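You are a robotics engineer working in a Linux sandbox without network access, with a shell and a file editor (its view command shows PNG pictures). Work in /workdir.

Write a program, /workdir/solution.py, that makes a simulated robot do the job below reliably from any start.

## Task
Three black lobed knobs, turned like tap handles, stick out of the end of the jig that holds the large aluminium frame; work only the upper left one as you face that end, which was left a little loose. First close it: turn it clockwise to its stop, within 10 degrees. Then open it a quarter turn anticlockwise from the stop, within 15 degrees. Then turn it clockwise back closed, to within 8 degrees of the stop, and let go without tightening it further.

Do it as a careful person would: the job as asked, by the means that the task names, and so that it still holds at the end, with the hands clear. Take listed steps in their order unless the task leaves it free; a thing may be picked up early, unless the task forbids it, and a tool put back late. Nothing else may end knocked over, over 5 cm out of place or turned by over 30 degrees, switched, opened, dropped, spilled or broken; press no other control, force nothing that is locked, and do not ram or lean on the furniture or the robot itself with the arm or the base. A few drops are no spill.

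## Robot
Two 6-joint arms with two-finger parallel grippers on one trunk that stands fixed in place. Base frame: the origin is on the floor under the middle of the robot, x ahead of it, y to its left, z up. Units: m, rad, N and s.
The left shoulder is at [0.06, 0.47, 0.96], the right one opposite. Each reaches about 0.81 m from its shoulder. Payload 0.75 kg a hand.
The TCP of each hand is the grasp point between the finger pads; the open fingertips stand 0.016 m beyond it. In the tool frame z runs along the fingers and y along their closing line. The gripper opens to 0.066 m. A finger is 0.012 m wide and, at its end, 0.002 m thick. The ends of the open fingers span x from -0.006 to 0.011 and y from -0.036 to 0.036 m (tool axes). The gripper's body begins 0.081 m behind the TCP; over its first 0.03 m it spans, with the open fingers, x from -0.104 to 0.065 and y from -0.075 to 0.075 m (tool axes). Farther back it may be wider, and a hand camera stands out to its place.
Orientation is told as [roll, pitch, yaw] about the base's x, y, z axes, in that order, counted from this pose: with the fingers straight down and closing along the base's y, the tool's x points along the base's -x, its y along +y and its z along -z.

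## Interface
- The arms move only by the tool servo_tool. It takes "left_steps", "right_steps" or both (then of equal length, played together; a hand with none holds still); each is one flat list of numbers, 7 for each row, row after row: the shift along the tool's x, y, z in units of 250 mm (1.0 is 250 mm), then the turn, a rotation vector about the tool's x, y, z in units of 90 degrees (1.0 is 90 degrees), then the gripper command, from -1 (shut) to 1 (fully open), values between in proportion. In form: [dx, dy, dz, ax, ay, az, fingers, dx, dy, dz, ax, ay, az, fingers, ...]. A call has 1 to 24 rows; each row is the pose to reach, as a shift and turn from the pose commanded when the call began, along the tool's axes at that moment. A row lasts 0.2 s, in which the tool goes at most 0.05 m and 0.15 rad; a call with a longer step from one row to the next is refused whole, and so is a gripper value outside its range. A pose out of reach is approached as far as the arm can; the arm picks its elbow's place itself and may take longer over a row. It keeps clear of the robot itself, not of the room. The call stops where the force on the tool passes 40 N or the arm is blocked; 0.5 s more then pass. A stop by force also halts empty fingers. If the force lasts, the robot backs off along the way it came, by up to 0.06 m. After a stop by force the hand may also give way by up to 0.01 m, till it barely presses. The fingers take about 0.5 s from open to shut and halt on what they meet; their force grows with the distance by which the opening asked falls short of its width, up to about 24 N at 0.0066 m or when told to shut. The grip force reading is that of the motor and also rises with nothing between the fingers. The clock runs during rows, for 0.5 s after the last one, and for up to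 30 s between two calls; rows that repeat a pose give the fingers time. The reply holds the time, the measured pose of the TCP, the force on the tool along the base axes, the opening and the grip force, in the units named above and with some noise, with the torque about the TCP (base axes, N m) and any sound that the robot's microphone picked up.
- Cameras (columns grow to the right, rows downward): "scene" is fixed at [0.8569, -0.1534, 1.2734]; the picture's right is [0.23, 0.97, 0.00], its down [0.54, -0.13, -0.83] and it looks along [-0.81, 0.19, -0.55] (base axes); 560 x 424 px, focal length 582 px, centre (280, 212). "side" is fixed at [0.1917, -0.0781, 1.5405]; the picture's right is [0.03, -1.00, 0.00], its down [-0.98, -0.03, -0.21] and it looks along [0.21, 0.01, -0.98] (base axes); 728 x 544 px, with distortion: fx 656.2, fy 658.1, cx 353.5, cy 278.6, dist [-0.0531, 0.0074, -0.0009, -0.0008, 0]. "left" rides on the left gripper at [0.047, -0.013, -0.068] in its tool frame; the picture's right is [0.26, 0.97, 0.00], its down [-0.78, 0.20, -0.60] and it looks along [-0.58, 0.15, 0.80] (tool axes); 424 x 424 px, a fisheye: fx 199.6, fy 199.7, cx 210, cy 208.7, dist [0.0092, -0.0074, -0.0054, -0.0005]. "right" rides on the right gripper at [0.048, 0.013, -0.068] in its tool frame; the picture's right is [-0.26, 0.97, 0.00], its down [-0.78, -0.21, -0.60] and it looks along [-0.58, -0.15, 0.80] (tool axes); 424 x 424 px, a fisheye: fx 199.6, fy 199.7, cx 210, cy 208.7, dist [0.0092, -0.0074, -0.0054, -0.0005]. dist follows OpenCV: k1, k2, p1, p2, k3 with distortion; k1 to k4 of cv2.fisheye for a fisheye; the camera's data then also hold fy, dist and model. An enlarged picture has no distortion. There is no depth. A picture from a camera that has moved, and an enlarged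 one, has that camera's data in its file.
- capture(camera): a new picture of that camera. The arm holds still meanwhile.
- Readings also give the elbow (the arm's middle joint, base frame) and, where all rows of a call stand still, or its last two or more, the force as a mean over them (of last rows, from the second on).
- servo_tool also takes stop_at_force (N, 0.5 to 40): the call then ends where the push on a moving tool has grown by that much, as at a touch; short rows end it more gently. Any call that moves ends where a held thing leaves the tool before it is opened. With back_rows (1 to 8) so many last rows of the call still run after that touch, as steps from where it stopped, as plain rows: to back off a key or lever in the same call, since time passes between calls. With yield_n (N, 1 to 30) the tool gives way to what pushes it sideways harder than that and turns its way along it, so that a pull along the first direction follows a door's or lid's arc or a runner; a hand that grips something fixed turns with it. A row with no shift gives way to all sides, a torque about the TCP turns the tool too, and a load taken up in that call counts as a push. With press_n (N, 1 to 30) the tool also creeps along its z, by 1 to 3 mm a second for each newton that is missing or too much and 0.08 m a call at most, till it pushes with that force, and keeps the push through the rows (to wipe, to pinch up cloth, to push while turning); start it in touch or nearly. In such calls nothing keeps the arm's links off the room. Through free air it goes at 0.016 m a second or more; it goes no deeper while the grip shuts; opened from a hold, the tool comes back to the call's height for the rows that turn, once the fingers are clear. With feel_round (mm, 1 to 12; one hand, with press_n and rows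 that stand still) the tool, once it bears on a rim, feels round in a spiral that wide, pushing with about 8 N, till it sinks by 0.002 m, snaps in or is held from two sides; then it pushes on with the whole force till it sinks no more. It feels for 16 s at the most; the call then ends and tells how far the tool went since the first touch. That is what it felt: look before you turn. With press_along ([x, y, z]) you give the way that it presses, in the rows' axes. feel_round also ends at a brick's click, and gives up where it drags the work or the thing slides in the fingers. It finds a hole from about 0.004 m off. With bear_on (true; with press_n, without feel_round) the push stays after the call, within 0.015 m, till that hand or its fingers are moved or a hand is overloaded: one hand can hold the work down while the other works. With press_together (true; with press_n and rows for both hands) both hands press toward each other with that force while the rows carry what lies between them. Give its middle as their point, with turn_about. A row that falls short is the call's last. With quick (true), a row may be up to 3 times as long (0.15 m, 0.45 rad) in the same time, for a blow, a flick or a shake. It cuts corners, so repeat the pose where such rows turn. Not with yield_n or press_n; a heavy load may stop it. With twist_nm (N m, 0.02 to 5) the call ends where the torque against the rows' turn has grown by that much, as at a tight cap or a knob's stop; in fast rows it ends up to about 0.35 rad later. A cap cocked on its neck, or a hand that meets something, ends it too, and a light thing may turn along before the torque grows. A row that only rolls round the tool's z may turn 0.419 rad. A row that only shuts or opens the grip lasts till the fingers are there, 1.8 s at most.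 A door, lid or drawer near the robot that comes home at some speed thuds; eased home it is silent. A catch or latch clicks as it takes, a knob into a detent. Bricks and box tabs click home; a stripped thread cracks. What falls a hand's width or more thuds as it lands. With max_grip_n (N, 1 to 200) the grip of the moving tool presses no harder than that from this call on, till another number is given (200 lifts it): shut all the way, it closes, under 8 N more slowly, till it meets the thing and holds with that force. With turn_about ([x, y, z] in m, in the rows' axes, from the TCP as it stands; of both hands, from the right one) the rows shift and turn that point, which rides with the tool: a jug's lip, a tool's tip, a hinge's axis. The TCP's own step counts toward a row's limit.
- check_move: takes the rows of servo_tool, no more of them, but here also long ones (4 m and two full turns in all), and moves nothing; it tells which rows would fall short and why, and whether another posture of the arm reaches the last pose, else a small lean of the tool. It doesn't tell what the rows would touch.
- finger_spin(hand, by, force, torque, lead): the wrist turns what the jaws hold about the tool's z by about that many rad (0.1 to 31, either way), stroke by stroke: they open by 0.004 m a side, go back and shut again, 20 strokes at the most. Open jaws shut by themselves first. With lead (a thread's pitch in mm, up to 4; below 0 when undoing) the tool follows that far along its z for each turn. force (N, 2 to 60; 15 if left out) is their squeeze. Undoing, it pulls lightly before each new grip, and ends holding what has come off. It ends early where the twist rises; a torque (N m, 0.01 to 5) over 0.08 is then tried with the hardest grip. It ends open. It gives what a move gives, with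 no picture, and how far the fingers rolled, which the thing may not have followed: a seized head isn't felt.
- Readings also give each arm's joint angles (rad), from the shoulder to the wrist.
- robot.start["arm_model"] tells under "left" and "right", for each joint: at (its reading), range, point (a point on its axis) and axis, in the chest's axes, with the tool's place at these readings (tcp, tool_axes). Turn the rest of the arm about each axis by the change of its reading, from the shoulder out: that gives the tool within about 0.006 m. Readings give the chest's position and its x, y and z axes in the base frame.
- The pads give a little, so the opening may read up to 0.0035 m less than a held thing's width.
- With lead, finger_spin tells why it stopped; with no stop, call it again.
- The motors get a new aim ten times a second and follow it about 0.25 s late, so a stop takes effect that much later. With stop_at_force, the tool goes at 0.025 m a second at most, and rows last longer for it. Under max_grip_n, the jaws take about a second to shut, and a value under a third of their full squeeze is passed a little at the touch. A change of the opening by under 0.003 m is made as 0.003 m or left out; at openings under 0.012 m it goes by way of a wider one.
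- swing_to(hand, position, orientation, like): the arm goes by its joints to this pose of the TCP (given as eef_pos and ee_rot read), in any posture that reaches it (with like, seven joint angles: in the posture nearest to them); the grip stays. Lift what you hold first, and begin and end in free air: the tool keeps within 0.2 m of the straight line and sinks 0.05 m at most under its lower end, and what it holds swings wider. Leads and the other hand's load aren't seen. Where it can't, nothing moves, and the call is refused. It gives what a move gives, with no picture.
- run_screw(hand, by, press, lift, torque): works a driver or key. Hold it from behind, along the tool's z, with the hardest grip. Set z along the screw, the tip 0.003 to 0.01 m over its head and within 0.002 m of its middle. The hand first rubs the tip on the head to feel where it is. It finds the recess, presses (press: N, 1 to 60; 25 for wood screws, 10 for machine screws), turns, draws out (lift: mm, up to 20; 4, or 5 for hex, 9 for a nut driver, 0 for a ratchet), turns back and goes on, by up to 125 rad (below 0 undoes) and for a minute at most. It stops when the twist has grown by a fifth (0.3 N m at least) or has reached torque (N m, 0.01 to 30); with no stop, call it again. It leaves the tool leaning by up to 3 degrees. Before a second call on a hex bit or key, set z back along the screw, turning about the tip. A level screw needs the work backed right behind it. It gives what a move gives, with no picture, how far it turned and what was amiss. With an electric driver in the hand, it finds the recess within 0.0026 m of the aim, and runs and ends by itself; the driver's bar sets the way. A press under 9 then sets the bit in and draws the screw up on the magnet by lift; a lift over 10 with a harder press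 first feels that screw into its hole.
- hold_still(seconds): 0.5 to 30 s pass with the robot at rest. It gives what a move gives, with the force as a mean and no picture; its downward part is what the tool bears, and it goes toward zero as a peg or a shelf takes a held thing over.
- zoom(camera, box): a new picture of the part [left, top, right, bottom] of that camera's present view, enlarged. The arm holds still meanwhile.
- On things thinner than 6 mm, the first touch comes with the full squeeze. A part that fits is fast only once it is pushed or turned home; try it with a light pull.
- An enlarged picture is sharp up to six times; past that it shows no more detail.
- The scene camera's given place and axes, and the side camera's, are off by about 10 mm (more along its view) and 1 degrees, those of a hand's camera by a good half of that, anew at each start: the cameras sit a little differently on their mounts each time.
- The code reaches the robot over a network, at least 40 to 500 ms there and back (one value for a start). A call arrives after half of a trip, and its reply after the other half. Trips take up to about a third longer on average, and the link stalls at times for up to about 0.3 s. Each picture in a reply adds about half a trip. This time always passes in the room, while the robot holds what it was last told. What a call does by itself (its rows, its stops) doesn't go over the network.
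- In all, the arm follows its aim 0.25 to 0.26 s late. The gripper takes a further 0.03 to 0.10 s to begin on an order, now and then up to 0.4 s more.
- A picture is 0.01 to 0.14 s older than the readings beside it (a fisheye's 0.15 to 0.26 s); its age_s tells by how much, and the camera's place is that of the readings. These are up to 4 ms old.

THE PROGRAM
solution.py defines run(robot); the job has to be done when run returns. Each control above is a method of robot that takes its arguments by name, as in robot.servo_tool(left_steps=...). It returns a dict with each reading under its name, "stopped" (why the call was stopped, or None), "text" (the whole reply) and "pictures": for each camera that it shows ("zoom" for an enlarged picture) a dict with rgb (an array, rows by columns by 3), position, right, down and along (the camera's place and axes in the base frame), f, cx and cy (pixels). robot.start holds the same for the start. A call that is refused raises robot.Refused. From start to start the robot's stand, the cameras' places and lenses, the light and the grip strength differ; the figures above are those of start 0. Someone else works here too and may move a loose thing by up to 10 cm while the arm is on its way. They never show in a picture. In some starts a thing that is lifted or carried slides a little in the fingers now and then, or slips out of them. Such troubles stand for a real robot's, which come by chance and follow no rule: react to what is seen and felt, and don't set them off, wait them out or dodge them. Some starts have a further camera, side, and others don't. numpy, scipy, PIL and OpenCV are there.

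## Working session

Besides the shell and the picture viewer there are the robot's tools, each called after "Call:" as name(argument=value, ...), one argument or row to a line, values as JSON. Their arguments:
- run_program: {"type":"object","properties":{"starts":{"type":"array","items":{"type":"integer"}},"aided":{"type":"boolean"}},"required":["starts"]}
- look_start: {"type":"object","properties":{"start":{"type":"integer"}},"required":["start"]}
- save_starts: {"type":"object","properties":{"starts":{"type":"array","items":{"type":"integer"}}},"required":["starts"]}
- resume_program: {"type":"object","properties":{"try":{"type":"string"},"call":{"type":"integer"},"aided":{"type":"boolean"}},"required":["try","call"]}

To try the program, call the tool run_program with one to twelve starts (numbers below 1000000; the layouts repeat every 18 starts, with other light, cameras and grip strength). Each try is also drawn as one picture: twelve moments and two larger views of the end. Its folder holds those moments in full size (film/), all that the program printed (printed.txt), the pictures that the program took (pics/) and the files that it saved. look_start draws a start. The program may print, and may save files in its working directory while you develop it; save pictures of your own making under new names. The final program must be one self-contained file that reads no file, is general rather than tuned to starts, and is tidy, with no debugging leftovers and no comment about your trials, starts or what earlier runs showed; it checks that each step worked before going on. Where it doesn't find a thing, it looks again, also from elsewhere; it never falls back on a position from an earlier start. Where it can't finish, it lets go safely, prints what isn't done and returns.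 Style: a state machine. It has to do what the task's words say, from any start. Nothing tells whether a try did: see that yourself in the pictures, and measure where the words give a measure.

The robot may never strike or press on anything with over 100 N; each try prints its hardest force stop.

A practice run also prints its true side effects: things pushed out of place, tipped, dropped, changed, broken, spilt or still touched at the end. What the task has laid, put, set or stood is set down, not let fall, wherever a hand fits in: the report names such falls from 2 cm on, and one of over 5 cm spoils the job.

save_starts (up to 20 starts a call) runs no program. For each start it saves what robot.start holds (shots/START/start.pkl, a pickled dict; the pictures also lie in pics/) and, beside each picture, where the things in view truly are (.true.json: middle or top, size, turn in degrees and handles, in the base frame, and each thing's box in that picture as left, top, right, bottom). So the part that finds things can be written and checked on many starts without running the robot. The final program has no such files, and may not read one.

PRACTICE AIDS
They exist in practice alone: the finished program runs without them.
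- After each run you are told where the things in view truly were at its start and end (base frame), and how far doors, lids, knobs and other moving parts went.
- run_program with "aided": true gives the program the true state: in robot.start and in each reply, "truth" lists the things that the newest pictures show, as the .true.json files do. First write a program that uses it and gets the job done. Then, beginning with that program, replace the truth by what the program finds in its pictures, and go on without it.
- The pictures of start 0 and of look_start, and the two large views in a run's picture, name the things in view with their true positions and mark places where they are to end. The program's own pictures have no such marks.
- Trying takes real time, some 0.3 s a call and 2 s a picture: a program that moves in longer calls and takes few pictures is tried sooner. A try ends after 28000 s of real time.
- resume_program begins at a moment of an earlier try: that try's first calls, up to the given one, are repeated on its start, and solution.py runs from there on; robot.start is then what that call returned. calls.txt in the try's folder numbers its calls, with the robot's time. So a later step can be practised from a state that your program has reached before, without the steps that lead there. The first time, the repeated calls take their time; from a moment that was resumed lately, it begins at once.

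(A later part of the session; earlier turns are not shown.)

View /workdir/pics/m_scene_0.png

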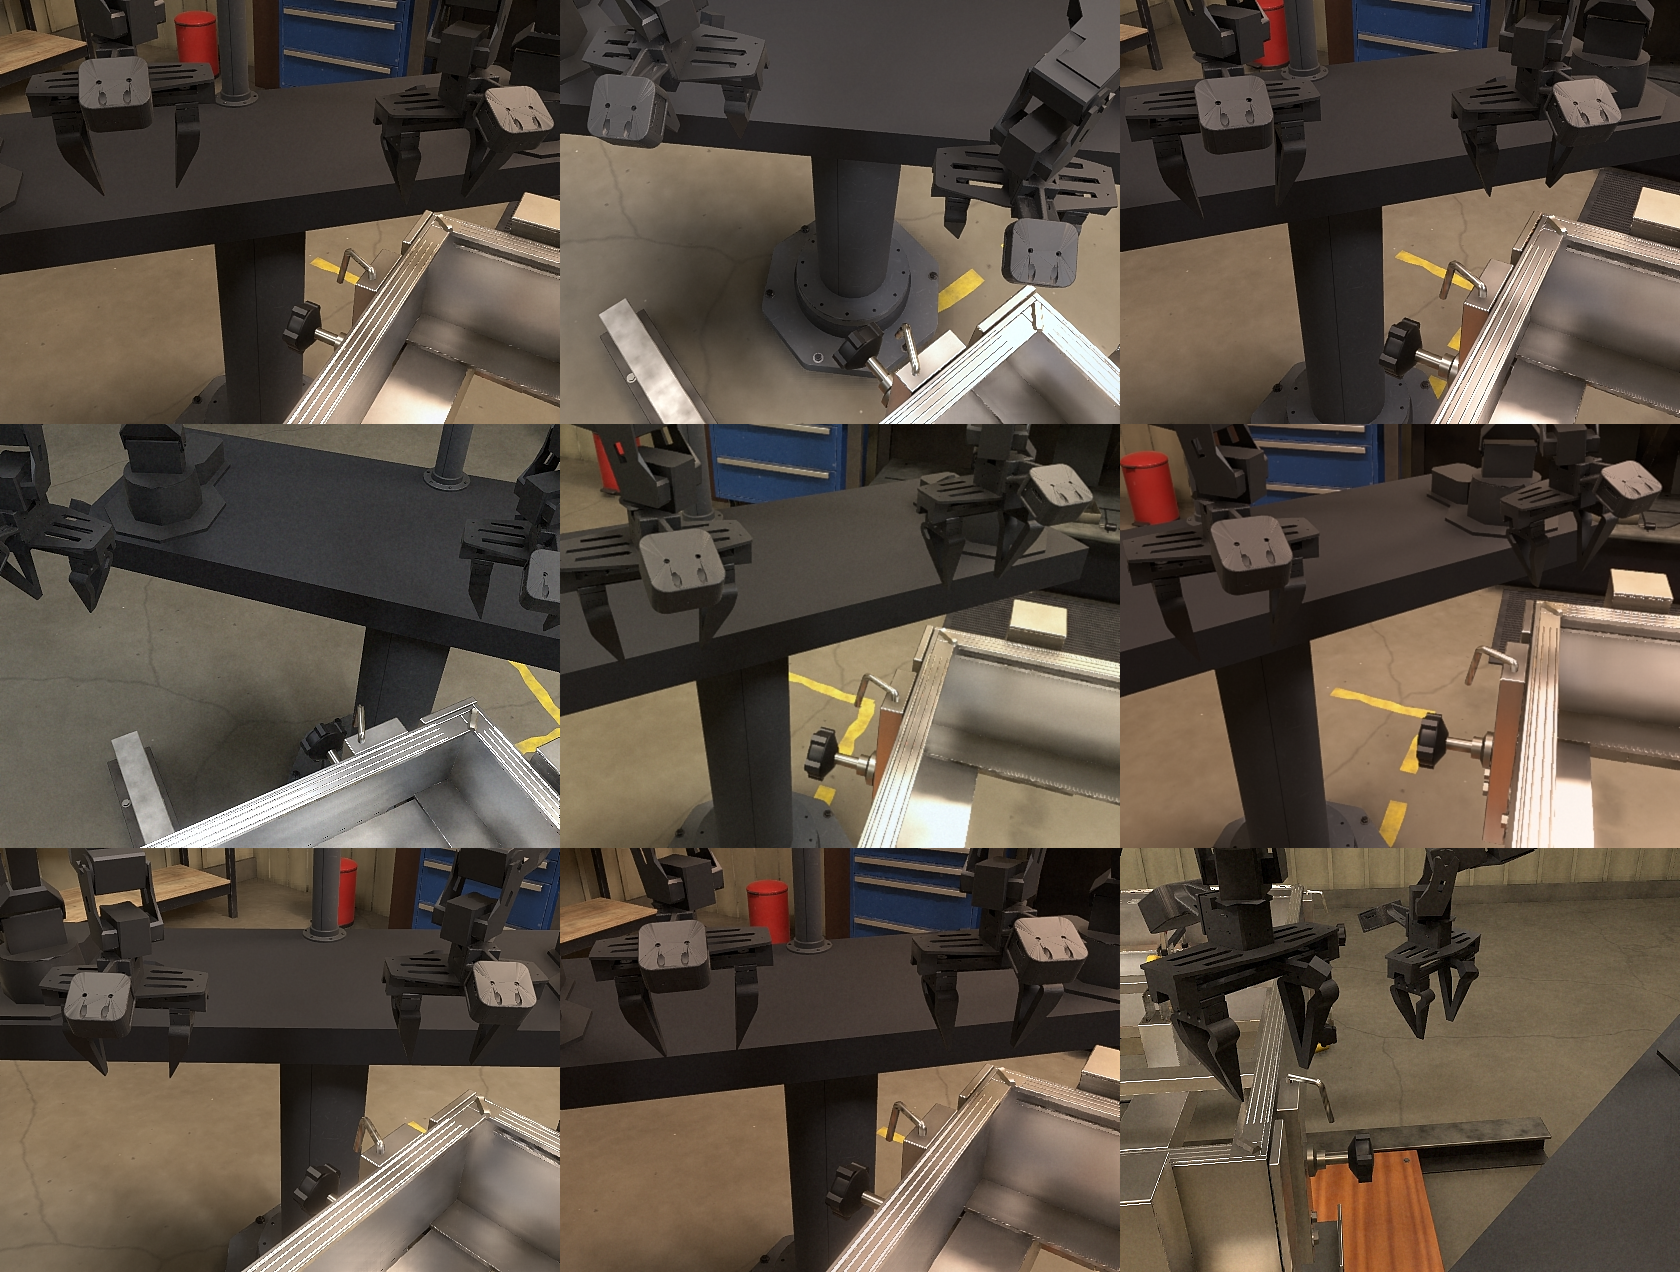

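View /workdir/pics/m_scene_1.png

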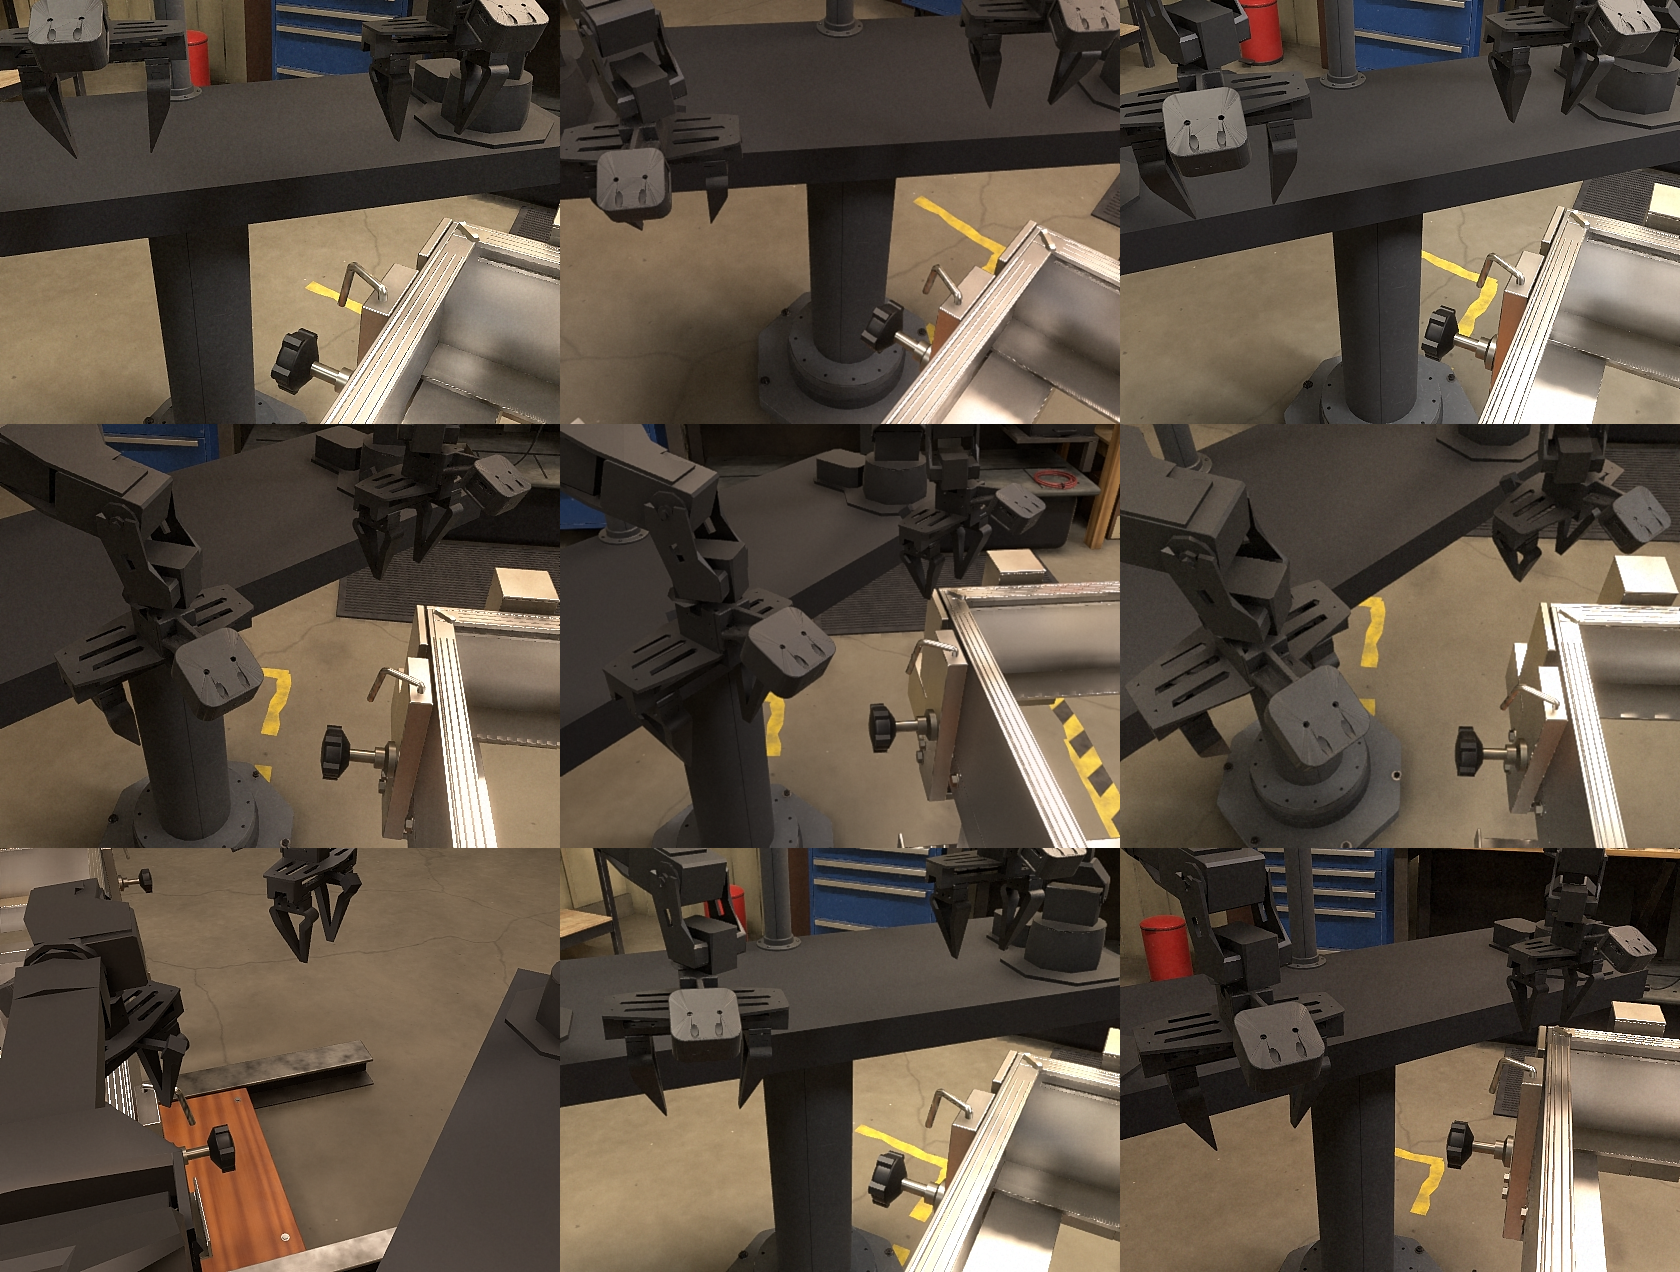

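View /workdir/pics/m_right_0.png

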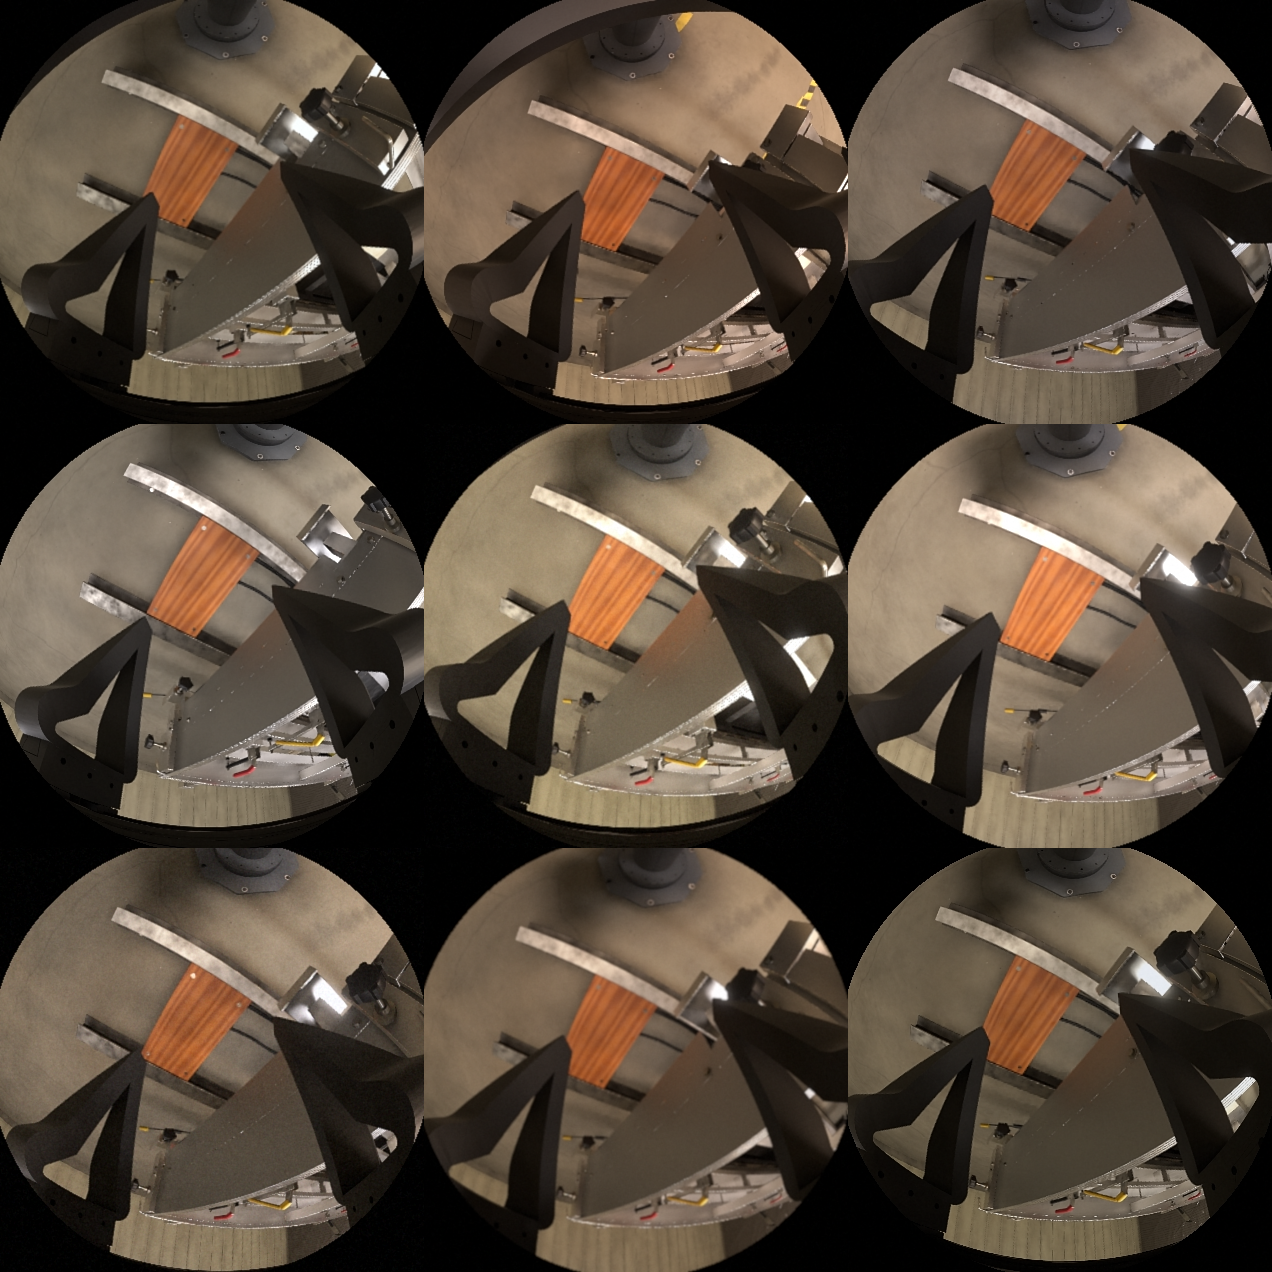

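```bash
mkdir -p /workdir/dev; cd /workdir/dev; cat > kin.py <<'E'
import numpy as np, pickle
from scipy.spatial.transform import Rotation as Rot
from scipy.optimize import least_squares
np.set_printoptions(precision=3,suppress=True,linewidth=200)
R0=np.diag([-1.,1,-1])
def fk(m,q,chest=np.array([0,0,.96]),pts=False):
    R=np.eye(3);t=np.zeros(3);P=[]
    for i in range(7):
        a=np.array(m['axis'][i]);p=np.array(m['point'][i])
        P.append(R@p+t+chest)
        if not a.any(): continue
        Ri=Rot.from_rotvec(a/np.linalg.norm(a)*(q[i]-m['at'][i])).as_matrix()
        t=t+R@(p-Ri@p);R=R@Ri
    r=(R@np.array(m['tcp'])+t+chest,R@np.array(m['tool_axes']).T)
    return r+(np.array(P),) if pts else r
def ik(m,p,R,q0):
    idx=[0,1,3,4,5,6]
    lo=np.array(m['range'])[idx,0];hi=np.array(m['range'])[idx,1]
    def f(x):
        q=np.zeros(7);q[idx]=x
        pp,RR=fk(m,q)
        return np.r_[pp-p,0.2*Rot.from_matrix(RR@R.T).as_rotvec()]
    r=least_squares(f,np.clip(np.array(q0)[idx],lo+1e-3,hi-1e-3),bounds=(lo,hi))
    q=np.zeros(7);q[idx]=r.x
    return q,np.linalg.norm(r.fun)
def frame(az,pitch,roll):
    z=np.array([np.cos(az)*np.cos(pitch),np.sin(az)*np.cos(pitch),-np.sin(pitch)])
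    y=np.array([-np.sin(az),np.cos(az),0]);x=np.cross(y,z)
    return np.c_[x,y,z]@Rot.from_rotvec([0,0,roll]).as_matrix()
if __name__=='__main__':
    s=pickle.load(open('../shots/0/start.pkl','rb'));m=s['arm_model']['right']
    for h in ([0.385,-0.025,0.785],[0.455,0.045,0.785],[0.455,-0.025,0.785],[0.42,-0.061,0.785]):
        for back in (0,0.05,0.1):
            R=frame(np.pi/4,0,0);p=np.array(h)-back*R[:,2]
            q,e=ik(m,p,R,[1,0,0,1.5,0,-1,0])
            P=fk(m,q,pts=True)[2]
            print(h,back,q,round(e,4),P[3],P[5])
E
python3 kin.py
cat > /workdir/solution.py <<'E'
import os, pickle, numpy as np
def run(robot):
    print(os.getcwd(), os.listdir('.'), __file__ if '__file__' in globals() else None)
    s=robot.start
    print(s.get('truth'))
    out={}
    for cam,box in (('scene',[265,280,365,380]),('side',[240,150,380,290]),('right',[284,70,374,160]),('left',[70,55,170,155])):
        r=robot.zoom(camera=cam,box=box)
        print(r['text'])
        p=r['pictures']['zoom']
        print({k:(v if k!='rgb' else v.shape) for k,v in p.items()}, list(r.keys()))
        out[cam]=p
    pickle.dump(out,open('z.pkl','wb'))
    r=robot.check_move(right_steps=[0,0.4,0.4,0,0,0,1])
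    print(r)
    r=robot.hold_still(seconds=1)
    print(r)
E
```

```text
[0.385, -0.025, 0.785] 0 [ 1.027  0.985  0.     1.914  0.248 -1.335 -0.06 ] 0.0 [ 0.206 -0.228  1.076] [ 0.244 -0.166  0.785]
[0.385, -0.025, 0.785] 0.05 [ 1.066  0.958  0.     2.094  0.281 -1.483 -0.026] 0.0 [ 0.195 -0.225  1.084] [ 0.208 -0.202  0.785]
[0.385, -0.025, 0.785] 0.1 [ 1.119  0.956  0.     2.254  0.334 -1.634  0.022] 0.0 [ 0.182 -0.219  1.084] [ 0.173 -0.237  0.785]
[0.455, 0.045, 0.785] 0 [ 0.974  1.107  0.     1.485  0.221 -1.031 -0.115] 0.0 [ 0.226 -0.226  1.041] [ 0.314 -0.096  0.785]
[0.455, 0.045, 0.785] 0.05 [ 0.998  1.034  0.     1.716  0.229 -1.188 -0.088] 0.0 [ 0.216 -0.228  1.062] [ 0.278 -0.132  0.785]
[0.455, 0.045, 0.785] 0.1 [ 1.027  0.984  0.     1.918  0.249 -1.338 -0.059] 0.0 [ 0.206 -0.228  1.077] [ 0.243 -0.167  0.785]
[0.455, -0.025, 0.785] 0 [ 0.875  1.025  0.     1.747  0.096 -1.202 -0.035] 0.0 [ 0.244 -0.25   1.065] [ 0.314 -0.166  0.785]
[0.455, -0.025, 0.785] 0.05 [ 0.888  0.978  0.     1.949  0.105 -1.357 -0.023] 0.0 [ 0.238 -0.251  1.078] [ 0.278 -0.202  0.785]
[0.455, -0.025, 0.785] 0.1 [ 0.905  0.955  0.     2.13   0.12  -1.514 -0.007] 0.0 [ 0.233 -0.25   1.085] [ 0.243 -0.237  0.785]
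[0.42, -0.061, 0.785] 0 [ 0.886  0.978  0.     1.95   0.103 -1.357 -0.022] 0.0 [ 0.238 -0.252  1.078] [ 0.279 -0.202  0.785]
[0.42, -0.061, 0.785] 0.05 [ 0.903  0.955  0.     2.131  0.117 -1.515 -0.007] 0.0 [ 0.233 -0.251  1.085] [ 0.243 -0.238  0.785]
[0.42, -0.061, 0.785] 0.1 [ 0.926  0.96   0.     2.293  0.142 -1.681  0.015] 0.0 [ 0.228 -0.246  1.083] [ 0.208 -0.273  0.785]
```

Call:
run_program(
  starts=[0],
  aided=true,
)

```text
start 0: the program ran to its end; ended at 2 s after 6 calls; force stops 0; side effects: none; picture: runs/002_start0/film.png
truly, at the start (base frame, m): left end-stop knob middle [0.397, -0.013, 0.785], turned to 315.0 degrees (shut 0.0, open 360.0)
truly, at the end (base frame, m): left end-stop knob middle [0.397, -0.013, 0.785], turned to 315.0 degrees (shut 0.0, open 360.0)
truly, parts that move: left end-stop knob turns from 0 (shut) to 360 (open) degrees: 315 at the start, 315 to 315 on the way, 315 at the end
5, 0.1992, 0.5899]), 'along': array([ 0.568 ,  0.1595, -0.8074]), 'f': 422.2, 'cx': 502.6, 'cy': 541.7, 'age_s': 0.174, 'rgb': (424, 424, 3)} ['stopped', 'text', '2.12 times; it has an f, cx and cy of its own', 'truth', 'pictures']
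{'stopped': None, 'text': 'every row is in reach', 'every row is in reach': '', 'truth': [{'name': 'left end-stop knob', 'centre': [0.397, -0.013, 0.785], 'handles': [[0.385, -0.025, 0.785]], 'moves': 'turns', 'axis': [0.71, 0.71, 0.0], 'pivot': [0.434, 0.024, 0.785], 'now': 315.0, 'shut_open': [0.0, 360.0]}], 'pictures': {}}
{'stopped': None, 'text': 'time_s: 2.0\nleft_eef_pos: [0.4013, 0.1153, 0.9627]\nleft_ee_rot: [0.009, 0.012, 0.0]\nleft_ft_force: [0.1, -1.3, -0.9]\nleft_mean force: [-0.25, -0.51, -0.11]\nleft_wrist_torque: [-0.01, -0.11, 0.0]\nleft_finger_gap: 0.066\nleft_grasp_force: 0.1\nleft_joint angles: [0.805, 0.504, 0.0, 1.173, 0.003, 1.48, 0.803]\nleft_elbow: [0.1969, 0.3279, 1.194]\nright_eef_pos: [0.3759, -0.1838, 1.0034]\nright_ee_rot: [-0.009, 0.007, 0.002]\nright_ft_force: [-2.0, -0.9, -0.8]\nright_mean force: [-1.17, -1.41, -0.4]\nright_wrist_torque: [-0.03, -0.15, 0.01]\nright_finger_gap: 0.066\nright_grasp_force: 0.0\nright_joint angles: [0.737, 0.244, 0.0, 1.44, 0.0, 1.47, 0.735]\nright_elbow: [0.156, -0.3829, 1.2369]\nchest position: [0.0001, -0.0001, 0.9597]\nchest axes: [[1.0, 0.0, 0.0], [0.0, 1.0, 0.0], [0.0, 0.0, 1.0]]', 'time_s': 2.0, 'left_eef_pos': [0.4013, 0.1153, 0.9627], 'left_ee_rot': [0.009, 0.012, 0.0], 'left_ft_force': [0.1, -1.3, -0.9], 'left_mean force': [-0.25, -0.51, -0.11], 'left_wrist_torque': [-0.01, -0.11, 0.0], 'left_finger_gap': 0.066, 'left_grasp_force': 0.1, 'left_joint angles': [0.805, 0.504, 0.0, 1.173, 0.003, 1.48, 0.803], 'left_elbow': [0.1969, 0.3279, 1.194], 'right_eef_pos': [0.3759, -0.1838, 1.0034], 'right_ee_rot': [-0.009, 0.007, 0.002], 'right_ft_force': [-2.0, -0.9, -0.8], 'right_mean force': [-1.17, -1.41, -0.4], 'right_wrist_torque': [-0.03, -0.15, 0.01], 'right_finger_gap': 0.066, 'right_grasp_force': 0.0, 'right_joint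 angles': [0.737, 0.244, 0.0, 1.44, 0.0, 1.47, 0.735], 'right_elbow': [0.156, -0.3829, 1.2369], 'chest position': [0.0001, -0.0001, 0.9597], 'chest axes': [[1.0, 0.0, 0.0], [0.0, 1.0, 0.0], [0.0, 0.0, 1.0]], 'truth': [{'name': 'left end-stop knob', 'centre': [0.397, -0.013, 0.785], 'handles': [[0.385, -0.025, 0.785]], 'moves': 'turns', 'axis': [0.71, 0.71, 0.0], 'pivot': [0.434, 0.024, 0.785], 'now': 315.0, 'shut_open': [0.0, 360.0]}], 'pictures': {}}
```

```bash
cd /workdir; ls -R runs/002_start0 | head -40; cut -c1-400 runs/002_start0/printed.txt | head -14; cat runs/002_start0/calls.txt; python3 -c "
from PIL import Image; import glob
fs=sorted(glob.glob('runs/002_start0/pics/*zoom*.png'))
ims=[Image.open(f) for f in fs]; print([i.size for i in ims])
im=Image.new('RGB',(1200,1000))
for k,i in enumerate(ims): im.paste(i,((k%2)*600,(k//2)*560))
im.save('pics/a.png')"
```

```text
runs/002_start0:
calls.txt
film
film.png
pics
printed.txt
solution.py
z.pkl

runs/002_start0/film:
00_0s.png
01_0s.png
02_0s.png
03_0s.png
04_0s.png
05_0s.png
06_2s.png
07_2s.png
08_2s.png
09_2s.png
10_2s.png
11_2s.png

runs/002_start0/pics:
000_left.json
000_left.png
000_right.json
000_right.png
000_scene.json
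000_scene.png
000_side.json
000_side.png
001_zoom.json
001_zoom.png
002_zoom.json
002_zoom.png
003_zoom.json
003_zoom.png
004_zoom.json
004_zoom.png
/workdir/runs/002_start0 ['.link', 'solution.py', 'printed.txt', 'pics'] solution.py
[{'name': 'left end-stop knob', 'centre': [0.397, -0.013, 0.785], 'handles': [[0.385, -0.025, 0.785]], 'moves': 'turns', 'axis': [0.71, 0.71, 0.0], 'pivot': [0.434, 0.024, 0.785], 'now': 315.0, 'shut_open': [0.0, 360.0]}]
4.24 times; it has an f, cx and cy of its own
{'position': array([ 0.8569, -0.1534,  1.2734]), 'right': array([0.2295, 0.9733, 0.    ]), 'down': array([ 0.5366, -0.1265, -0.8343]), 'along': array([-0.812 ,  0.1915, -0.5513]), 'f': 2469.7, 'cx': 131.6, 'cy': -288.3, 'age_s': 0.029, 'rgb': (424, 560, 3)} ['stopped', 'text', '4.24 times; it has an f, cx and cy of its own', 'truth', 'pictures']
3.88 times; it has an f, cx and cy of its own
{'position': array([ 0.1917, -0.0781,  1.5405]), 'right': array([ 0.032 , -0.9995,  0.    ]), 'down': array([-0.9766, -0.0312, -0.2127]), 'along': array([ 0.2126,  0.0068, -0.9771]), 'f': 2545.3, 'cx': 533.1, 'cy': 498.6, 'age_s': 0.045, 'rgb': (543, 728, 3)} ['stopped', 'text', '3.88 times; it has an f, cx and cy of its own', 'truth', 'pictures']
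2.02 times; it has an f, cx and cy of its own
{'position': array([ 0.3288, -0.1713,  1.0716]), 'right': array([ 0.2557,  0.9667, -0.0093]), 'down': array([ 0.78  , -0.2005,  0.5929]), 'along': array([ 0.5712, -0.1589, -0.8053]), 'f': 402.5, 'cx': -159.7, 'cy': 510.9, 'age_s': 0.217, 'rgb': (424, 424, 3)} ['stopped', 'text', '2.02 times; it has an f, cx and cy of its own', 'truth', 'pictures']
2.12 times; it has an f, cx and cy of its own
{'position': array([0.3543, 0.1023, 1.0304]), 'right': array([-0.255 ,  0.9669,  0.0117]), 'down': array([0.7825, 0.1992, 0.5899]), 'along': array([ 0.568 ,  0.1595, -0.8074]), 'f': 422.2, 'cx': 502.6, 'cy': 541.7, 'age_s': 0.174, 'rgb': (424, 424, 3)} ['stopped', 'text', '2.12 times; it has an f, cx and cy of its own', 'truth', 'pictures']
{'stopped': None, 'text': 'every row is in reach', 'every row is in reach': '', 'truth': [{'name': 'left end-stop knob', 'centre': [0.397, -0.013, 0.785], 'handles': [[0.385, -0.025, 0.785]], 'moves': 'turns', 'axis': [0.71, 0.71, 0.0], 'pivot': [0.434, 0.024, 0.785], 'now': 315.0, 'shut_open': [0.0, 360.0]}], 'pictures': {}}
{'stopped': None, 'text': 'time_s: 2.0\nleft_eef_pos: [0.4013, 0.1153, 0.9627]\nleft_ee_rot: [0.009, 0.012, 0.0]\nleft_ft_force: [0.1, -1.3, -0.9]\nleft_mean force: [-0.25, -0.51, -0.11]\nleft_wrist_torque: [-0.01, -0.11, 0.0]\nleft_finger_gap: 0.066\nleft_grasp_force: 0.1\nleft_joint angles: [0.805, 0.504, 0.0, 1.173, 0.003, 1.48, 0.803]\nleft_elbow: [0.1969, 0.3279, 1.194]\nright_eef_pos: [0.375
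1 0.1 s zoom
2 0.2 s zoom
3 0.3 s zoom
4 0.4 s zoom
5 0.5 s check_move
6 2.0 s hold_still
[(560, 424), (728, 543), (424, 424), (424, 424)]
```

View /workdir/pics/a.png

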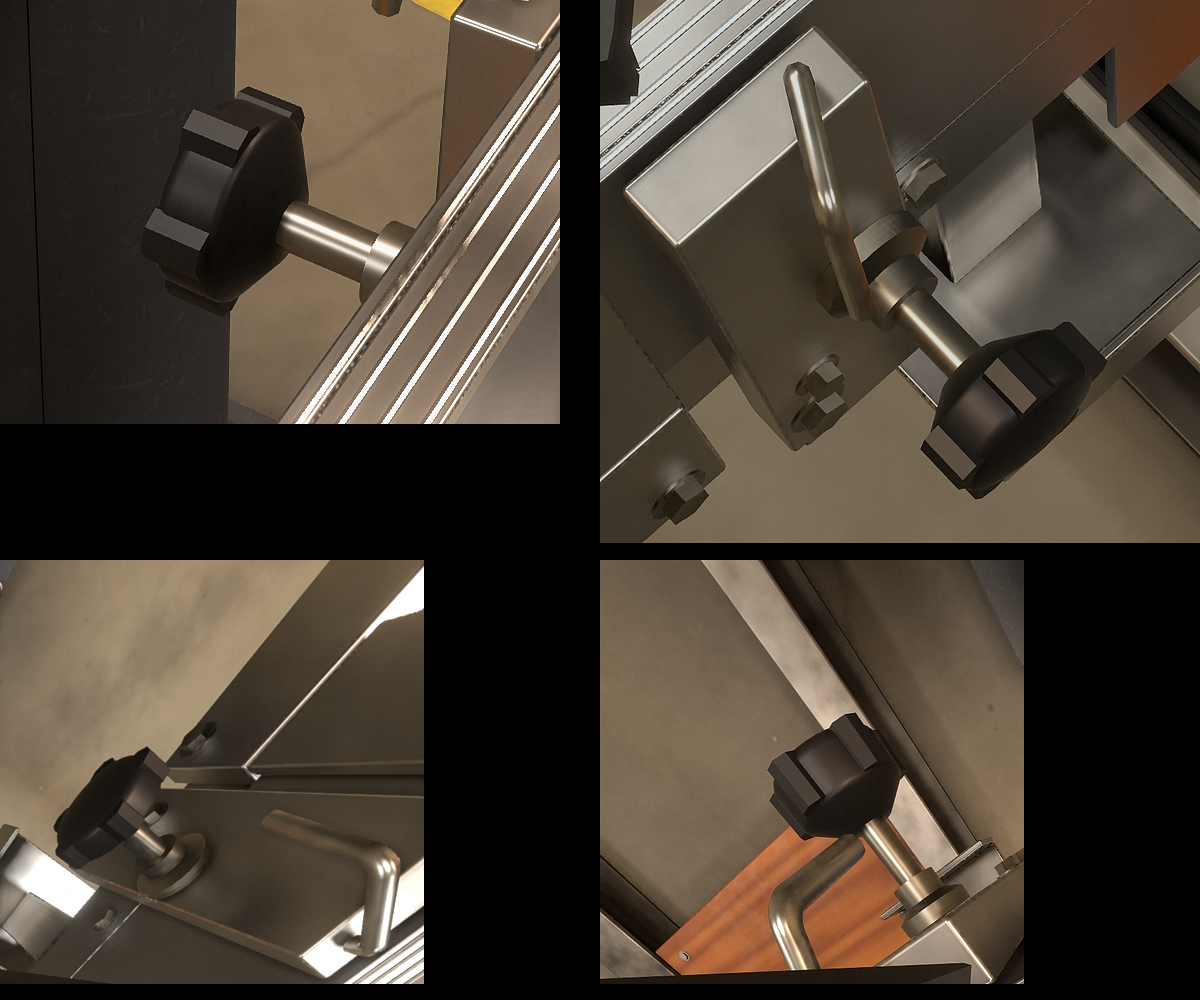

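```bash
cd /workdir/dev; cat > lib.py <<'E'
import numpy as np, pickle
from scipy.spatial.transform import Rotation as Rot
np.set_printoptions(precision=4,suppress=True,linewidth=200)
R0=np.diag([-1.,1,-1])
def frame(az,pitch,roll):
    z=np.array([np.cos(az)*np.cos(pitch),np.sin(az)*np.cos(pitch),-np.sin(pitch)])
    y=np.array([-np.sin(az),np.cos(az),0]);x=np.cross(y,z)
    return np.c_[x,y,z]@Rot.from_rotvec([0,0,roll]).as_matrix()
class Arm:
    def __init__(s,robot,side='right'):
        s.r=robot;s.side=side;s.last=robot.start;s.g=1.0;s.log=[]
    def pose(s):
        return np.array(s.last[s.side+'_eef_pos']),Rot.from_euler('xyz',s.last[s.side+'_ee_rot']).as_matrix()@R0
    def rows(s,p,R,step=0.03,astep=0.12,n=None):
        p0,Rc=s.pose()
        d=Rc.T@(p-p0);w=Rot.from_matrix(Rc.T@R).as_rotvec()
        n=n or int(max(1,np.ceil(np.linalg.norm(d)/step),np.ceil(np.linalg.norm(w)/astep)))
        return [float(x) for k in range(1,n+1) for x in (*(d*k/n/.25),*(w*k/n/(np.pi/2)),s.g)]
    def servo(s,rows,**kw):
        s.last=s.r.servo_tool(**{s.side+'_steps':rows},**kw);s.show();return s.last
    def show(s):
        l=s.last;k=s.side
        print('t',l['time_s'],'p',l[k+'_eef_pos'],'rot',l[k+'_ee_rot'],'F',l[k+'_ft_force'],'T',l[k+'_wrist_torque'],'gap',l[k+'_finger_gap'],l[k+'_grasp_force'],'q',l[k+'_joint angles'],'stop',l['stopped'],list(l['pictures']), [t['now'] for t in l.get('truth',[])])
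    def goto(s,p,R,it=1,**kw):
        for i in range(it): s.servo(s.rows(np.array(p),R),**kw)
        pp,RR=s.pose();print('   err',pp-p,np.degrees(Rot.from_matrix(RR@R.T).as_rotvec()))
    def check(s,p,R):
        return s.r.check_move(**{s.side+'_steps':s.rows(np.array(p),R,n=1)})['text']
def proj(c,P):
    d=np.atleast_2d(P)-c['position'];x,y,z=d@c['right'],d@c['down'],d@c['along']
    if c.get('model')=='fisheye':
        r=np.hypot(x,y)+1e-12;t=np.arctan2(r,z);k=c['dist'];td=t*(1+k[0]*t**2+k[1]*t**4+k[2]*t**6+k[3]*t**8)
        u,v=td*x/r,td*y/r
    else:
        u,v=x/z,y/z
        if 'dist' in c:
            k=c['dist'];r2=u*u+v*v;g=1+k[0]*r2+k[1]*r2**2+k[4]*r2**3
            u,v=u*g+2*k[2]*u*v+k[3]*(r2+2*u*u),v*g+k[2]*(r2+2*v*v)+2*k[3]*u*v
    return np.c_[c['f']*u+c['cx'],c.get('fy',c['f'])*v+c['cy']]
def shot(a,cam,P,rad,tag):
    c=a.r.capture(camera=cam)['pictures'][cam]
    u=proj(c,P)[0];h=rad*c['f']/np.linalg.norm(P-c['position'])
    H,W=c['rgb'].shape[:2]
    box=[int(max(0,u[0]-h)),int(max(0,u[1]-h)),int(min(W,u[0]+h)),int(min(H,u[1]+h))]
    try: z=a.r.zoom(camera=cam,box=box)['pictures']['zoom']
    except a.r.Refused as e: print('refused',e);z=None
    a.log.append(dict(tag=tag,full=c,zoom=z,read={k:v for k,v in a.last.items() if k!='pictures'}))
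    pickle.dump(a.log,open('log.pkl','wb'))
E
cat > /workdir/solution.py <<'E'
import sys; sys.path.insert(0,'/workdir/dev')
from lib import *
def run(robot):
    a=Arm(robot);t=robot.start['truth'][0];h=np.array(t['handles'][0]);az=np.pi/4
    for back in (0,0.02,0.04,0.06,0.08,0.1):
        for roll in (0,1.57,-1.57):
            R=frame(az,0,roll);print(back,roll,a.check(h-back*R[:,2],R))
    for daz,pitch,back,roll in ((0,70,0.13,0),(0,45,0.11,0),(20,25,0.09,0),(25,0,0.08,0),(10,0,0.05,0),(0,0,0.045,0),(0,0,0.045,60),(0,0,0.045,120),(0,0,0.045,-60)):
        R=frame(az+np.radians(daz),np.radians(pitch),np.radians(roll));p=h-back*R[:,2]
        print(daz,pitch,back,roll,a.check(p,R))
        a.goto(p,R,it=2)
        shot(a,'right',h,0.06,(daz,pitch,back,roll))
    shot(a,'scene',h,0.1,'scene');shot(a,'side',h,0.1,'side')
E
```

```text
(no output)
```

Call:
run_program(
  starts=[0],
  aided=true,
)

```text
start 0: the program ran to its end; ended at 24 s after 67 calls; force stops 0; side effects: none; picture: runs/003_start0/film.png
truly, at the start (base frame, m): left end-stop knob middle [0.397, -0.013, 0.785], turned to 315.0 degrees (shut 0.0, open 360.0)
truly, at the end (base frame, m): left end-stop knob middle [0.397, -0.013, 0.785], turned to 315.0 degrees (shut 0.0, open 360.0)
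truly, parts that move: left end-stop knob turns from 0 (shut) to 360 (open) degrees: 315 at the start, 315 to 315 on the way, 315 at the end
] stop None [] [315.0]
   err [-0.0133 -0.0095  0.035 ] [-16.8218   8.2263  -2.4946]
0 0 0.045 0 right hand would fall short: row 1 (row 1: joint 6 at its end (1 is at the shoulder); short by 0.014 m and 0.122 rad; no clear posture reaches the last pose from here; it does with the tool turned by [-0.192, 0.192, 0.0] rad about the base axes)
t 15.4 p [0.3493, -0.06, 0.7981] rot [-0.424, -1.457, 1.243] F [-2.3, -5.6, 10.2] T [-0.24, 0.25, 0.14] gap 0.066 0.0 q [1.047, 0.841, 0.0, 2.155, -2.904, 1.326, 3.06] stop None [] [315.0]
t 16.2 p [0.3522, -0.0563, 0.7933] rot [-0.642, -1.496, 1.442] F [-2.0, -6.0, 10.4] T [-0.33, 0.25, 0.14] gap 0.066 0.0 q [1.056, 0.89, 0.0, 2.115, -2.878, 1.379, 3.06] stop None [] [315.0]
   err [-0.001   0.0005  0.0083] [-4.2459  0.5815  0.8362]
0 0 0.045 60 right hand would fall short: row 1 (row 1: joint 6 at its end (1 is at the shoulder); short by 0.009 m and 1.1 rad; another posture of the arm reaches the last pose)
t 17.3 p [0.3519, -0.0553, 0.7941] rot [-0.701, -1.502, 1.501] F [-2.3, -6.7, 9.8] T [-0.01, 0.03, 0.08] gap 0.066 0.1 q [1.059, 0.894, 0.0, 2.112, -2.875, 1.386, 3.061] stop None [] [315.0]
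t 18.1 p [0.3515, -0.0544, 0.7938] rot [-0.71, -1.503, 1.508] F [-2.0, -6.2, 9.8] T [0.02, -0.03, 0.09] gap 0.066 0.0 q [1.063, 0.895, 0.0, 2.11, -2.871, 1.386, 3.06] stop None [] [315.0]
   err [-0.0017  0.0024  0.0088] [-45.8377 -42.6017   2.1973]
0 0 0.045 120 right hand would fall short: row 1 (row 1: joint 6 at its end (1 is at the shoulder); short by 0.01 m and 2.129 rad; another posture of the arm reaches the last pose)
t 19.4 p [0.3515, -0.0537, 0.7945] rot [-0.703, -1.508, 1.492] F [-1.2, -7.4, 8.1] T [0.17, -0.27, 0.11] gap 0.066 0.1 q [1.068, 0.895, 0.0, 2.105, -2.857, 1.386, 3.06] stop None [] [315.0]
t 20.1 p [0.3515, -0.0535, 0.7945] rot [-0.703, -1.508, 1.492] F [-1.6, -5.6, 8.9] T [0.02, -0.12, 0.08] gap 0.066 0.0 q [1.068, 0.895, 0.0, 2.105, -2.855, 1.386, 3.06] stop None [] [315.0]
   err [-0.0017  0.0033  0.0095] [-87.5086 -85.4551   3.0178]
0 0 0.045 -60 every row is in reach
t 22.8 p [0.3519, -0.0549, 0.7847] rot [-1.562, -0.527, 2.352] F [-3.4, -3.1, 7.6] T [-0.12, 0.14, -0.12] gap 0.066 0.0 q [1.068, 0.956, 0.0, 2.075, -2.857, 1.456, 2.066] stop None [] [315.0]
t 23.6 p [0.3541, -0.0562, 0.7855] rot [-1.567, -0.522, 2.356] F [-1.9, -0.7, 8.5] T [-0.33, 0.31, -0.11] gap 0.066 0.1 q [1.059, 0.956, 0.0, 2.075, -2.868, 1.461, 2.061] stop None [] [315.0]
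   err [0.0009 0.0006 0.0005] [-0.198   0.0685  0.0975]
```

```bash
cd /workdir; cut -c1-260 runs/003_start0/printed.txt | head -42; cat > dev/mont.py <<'E'
import sys,pickle,numpy as np
from PIL import Image
def mont(ims,out,n=4,S=424):
    im=Image.new('RGB',(S*n,S*((len(ims)+n-1)//n)))
    for k,i in enumerate(ims):
        if i is None: continue
        i=Image.fromarray(i);s=S/max(i.size);im.paste(i.resize((int(i.size[0]*s),int(i.size[1]*s))),((k%n)*S,(k//n)*S))
    im.save(out)
if __name__=='__main__':
    L=pickle.load(open(sys.argv[1]+'/log.pkl','rb'))
    ims=[]
    for l in L: ims+= [l['full']['rgb'],l['zoom']['rgb'] if l['zoom'] else None]
    mont(ims,'/workdir/pics/a.png',6,320)
E
python3 dev/mont.py runs/003_start0
```

```text
0 0 right hand would fall short: row 1 (row 1: joint 6 at its end (1 is at the shoulder); short by 0.037 m and 0.244 rad; another posture of the arm reaches the last pose)
0 1.57 right hand would fall short: row 1 (row 1: joint 4 at its end (1 is at the shoulder); short by 0.068 m and 0.454 rad; another posture of the arm reaches the last pose)
0 -1.57 every row is in reach
0.02 0 right hand would fall short: row 1 (row 1: joint 6 at its end (1 is at the shoulder); short by 0.051 m and 0.332 rad; another posture of the arm reaches the last pose)
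0.02 1.57 right hand would fall short: row 1 (row 1: joint 4 at its end (1 is at the shoulder); short by 0.071 m and 0.471 rad; another posture of the arm reaches the last pose)
0.02 -1.57 every row is in reach
0.04 0 right hand would fall short: row 1 (row 1: joint 6 at its end (1 is at the shoulder); short by 0.057 m and 0.384 rad; another posture of the arm reaches the last pose)
0.04 1.57 right hand would fall short: row 1 (row 1: joint 4 at its end (1 is at the shoulder); short by 0.07 m and 0.471 rad; another posture of the arm reaches the last pose)
0.04 -1.57 right hand would fall short: row 1 (row 1: the arm would meet the robot's body; short by 0.037 m and 0.384 rad; another posture of the arm reaches the last pose)
0.06 0 right hand would fall short: row 1 (row 1: joint 6 at its end (1 is at the shoulder); short by 0.063 m and 0.419 rad; no clear posture reaches the last pose from here; it does with the tool turned by [-0.192, 0.192, 0.0] rad about the base axes)
0.06 1.57 right hand would fall short: row 1 (row 1: joint 4 at its end (1 is at the shoulder); short by 0.07 m and 0.489 rad; no clear posture reaches the last pose from here; it does with the tool turned by [-0.192, 0.192, 0.0] rad about the base axes)
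0.06 -1.57 right hand would fall short: row 1 (row 1: the arm would meet the robot's body; short by 0.039 m and 0.419 rad; no clear posture reaches the last pose from here; it does with the tool turned by [0.192, -0.192, 0.0] rad about the base axes)
0.08 0 right hand would fall short: row 1 (row 1: joint 6 at its end (1 is at the shoulder); short by 0.067 m and 0.471 rad; no clear posture reaches the last pose from here; it does with the tool turned by [-0.14, 0.122, 0.192] rad about the base axes)
0.08 1.57 right hand would fall short: row 1 (row 1: joint 4 at its end (1 is at the shoulder); short by 0.069 m and 0.489 rad; no clear posture reaches the last pose from here; it does with the tool turned by [-0.14, 0.122, 0.192] rad about the base axes)
0.08 -1.57 right hand would fall short: row 1 (row 1: the arm would meet the robot's body; short by 0.043 m and 0.471 rad; no clear posture reaches the last pose from here; it does with the tool turned by [-0.262, 0.262, 0.367] rad about the base axes)
0.1 0 right hand would fall short: row 1 (row 1: joint 6 at its end (1 is at the shoulder); short by 0.068 m and 0.489 rad; no clear posture reaches the last pose from here; it does with the tool turned by [-0.14, 0.122, 0.192] rad about the base axes)
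0.1 1.57 right hand would fall short: row 1 (row 1: joint 4 at its end (1 is at the shoulder); short by 0.069 m and 0.489 rad; no clear posture reaches the last pose from here; it does with the tool turned by [-0.14, 0.122, 0.192] rad about the base axes)
0.1 -1.57 right hand would fall short: row 1 (row 1: the arm would meet the robot's body; short by 0.051 m and 0.541 rad; no clear posture reaches the last pose from here; it does with the tool turned by [0.262, -0.262, 0.367] rad about the base axes)
0 70 0.13 0 every row is in reach
t 3.5 p [0.3563, -0.0577, 0.9158] rot [-0.002, -0.359, 0.777] F [1.4, -0.1, 6.8] T [-0.21, 0.24, -0.1] gap 0.066 0.0 q [0.976, 0.363, 0.0, 1.606, -0.098, 0.822, 0.253] stop None [] [315.0]
t 4.2 p [0.3539, -0.0557, 0.9079] rot [-0.005, -0.354, 0.792] F [0.8, 1.2, 6.1] T [-0.36, 0.12, -0.03] gap 0.066 0.1 q [0.983, 0.377, 0.0, 1.613, -0.099, 0.806, 0.246] stop None [] [315.0]
   err [0.0003 0.0007 0.0007] [ 0.011  -0.3901  0.2796]
0 45 0.11 0 every row is in reach
t 6.2 p [0.3305, -0.0795, 0.8493] rot [0.0, -0.724, 0.777] F [6.8, 10.2, -7.4] T [-0.08, -0.12, -0.2] gap 0.066 0.0 q [1.037, 0.318, 0.0, 2.112, -1.541, 0.173, 1.737] stop None [] [315.0]
t 7.2 p [0.3286, -0.0806, 0.8613] rot [-0.002, -0.782, 0.798] F [8.3, 10.2, -7.7] T [0.02, 0.31, 0.27] gap 0.066 0.1 q [1.038, 0.283, 0.0, 2.154, -1.916, 0.18, 2.093] stop None [] [315.0]
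   err [-0.0014 -0.0006 -0.0015] [-0.1956  0.0791  0.6411]
20 25 0.09 0 right hand would fall short: row 1 (row 1: joint 4, 6 at its end (1 is at the shoulder); short by 0.029 m and 0.314 rad; another posture of the arm reaches the last pose)
t 8.8 p [0.3387, -0.0835, 0.8644] rot [-0.038, -0.951, 0.971] F [-0.6, 3.4, 7.4] T [-0.35, 0.23, 0.01] gap 0.066 0.1 q [0.956, 0.302, 0.0, 2.244, -3.067, 0.356, 3.061] stop None [] [315.0]
t 9.7 p [0.3397, -0.0846, 0.862] rot [-0.037, -0.962, 0.961] F [1.2, 0.7, 7.3] T [-0.13, 0.15, -0.05] gap 0.066 0.0 q [0.956, 0.311, 0.0, 2.251, -3.053, 0.384, 3.056] stop None [] [315.0]
   err [-0.0108  0.0143  0.039 ] [ -9.1041   4.0248 -11.7531]
25 0 0.08 0 right hand would fall short: row 1 (row 1: joint 4, 6 at its end (1 is at the shoulder); short by 0.079 m and 0.663 rad; another posture of the arm reaches the last pose)
t 10.9 p [0.339, -0.0843, 0.8601] rot [-0.044, -0.972, 0.974] F [2.0, 0.8, 6.4] T [-0.21, 0.11, 0.08] gap 0.066 0.1 q [0.958, 0.319, 0.0, 2.258, -3.061, 0.41, 3.06] stop None [] [315.0]
t 11.7 p [0.3389, -0.0831, 0.8583] rot [-0.052, -0.996, 0.983] F [0.5, 0.7, 6.5] T [-0.31, 0.25, -0.05] gap 0.066 0.1 q [0.96, 0.335, 0.0, 2.265, -3.063, 0.456, 3.058] stop None [] [315.0]
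   err [-0.0187  0.0171  0.0733] [-29.8651  14.1487 -16.1952]
10 0 0.05 0 right hand would fall short: row 1 (row 1: joint 4, 6 at its end (1 is at the shoulder); short by 0.058 m and 0.436 rad; another posture of the arm reaches the last pose)
t 12.9 p [0.3421, -0.0763, 0.8361] rot [-0.109, -1.159, 1.026] F [3.2, 1.5, 5.7] T [-0.24, 0.17, 0.09] gap 0.066 0.1 q [0.974, 0.494, 0.0, 2.285, -3.054, 0.798, 3.06] stop None [] [315.0]
t 13.9 p [0.343, -0.0755, 0.82] rot [-0.178, -1.244, 1.094] F [-3.1, -6.4, 9.3] T [-0.36, 0.27, 0.05] gap 0.066 0.0 q [0.976, 0.604, 0.0, 2.279, -3.065, 0.991, 3.06] stop None [] [315.0]
   err [-0.0133 -0.0095  0.035 ] [-16.8218   8.2263  -2.4946]
0 0 0.045 0 right hand would fall short: row 1 (row 1: joint 6 at its end (1 is at the shoulder); short by 0.014 m and 0.122 rad; no clear posture reaches the last pose from here; it does with the tool turned by [-0.192, 0.192, 0.0] rad about the base axes)
t 15.4 p [0.3493, -0.06, 0.7981] rot [-0.424, -1.457, 1.243] F [-2.3, -5.6, 10.2] T [-0.24, 0.25, 0.14] gap 0.066 0.0 q [1.047, 0.841, 0.0, 2.155, -2.904, 1.326, 3.06] stop None [] [315.0]
t 16.2 p [0.3522, -0.0563, 0.7933] rot [-0.642, -1.496, 1.442] F [-2.0, -6.0, 10.4] T [-0.33, 0.25, 0.14] gap 0.066 0.0 q [1.056, 0.89, 0.0, 2.115, -2.878, 1.379, 3.06] stop None [] [315.0]
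   err [-0.001   0.0005  0.0083] [-4.2459  0.5815  0.8362]
```

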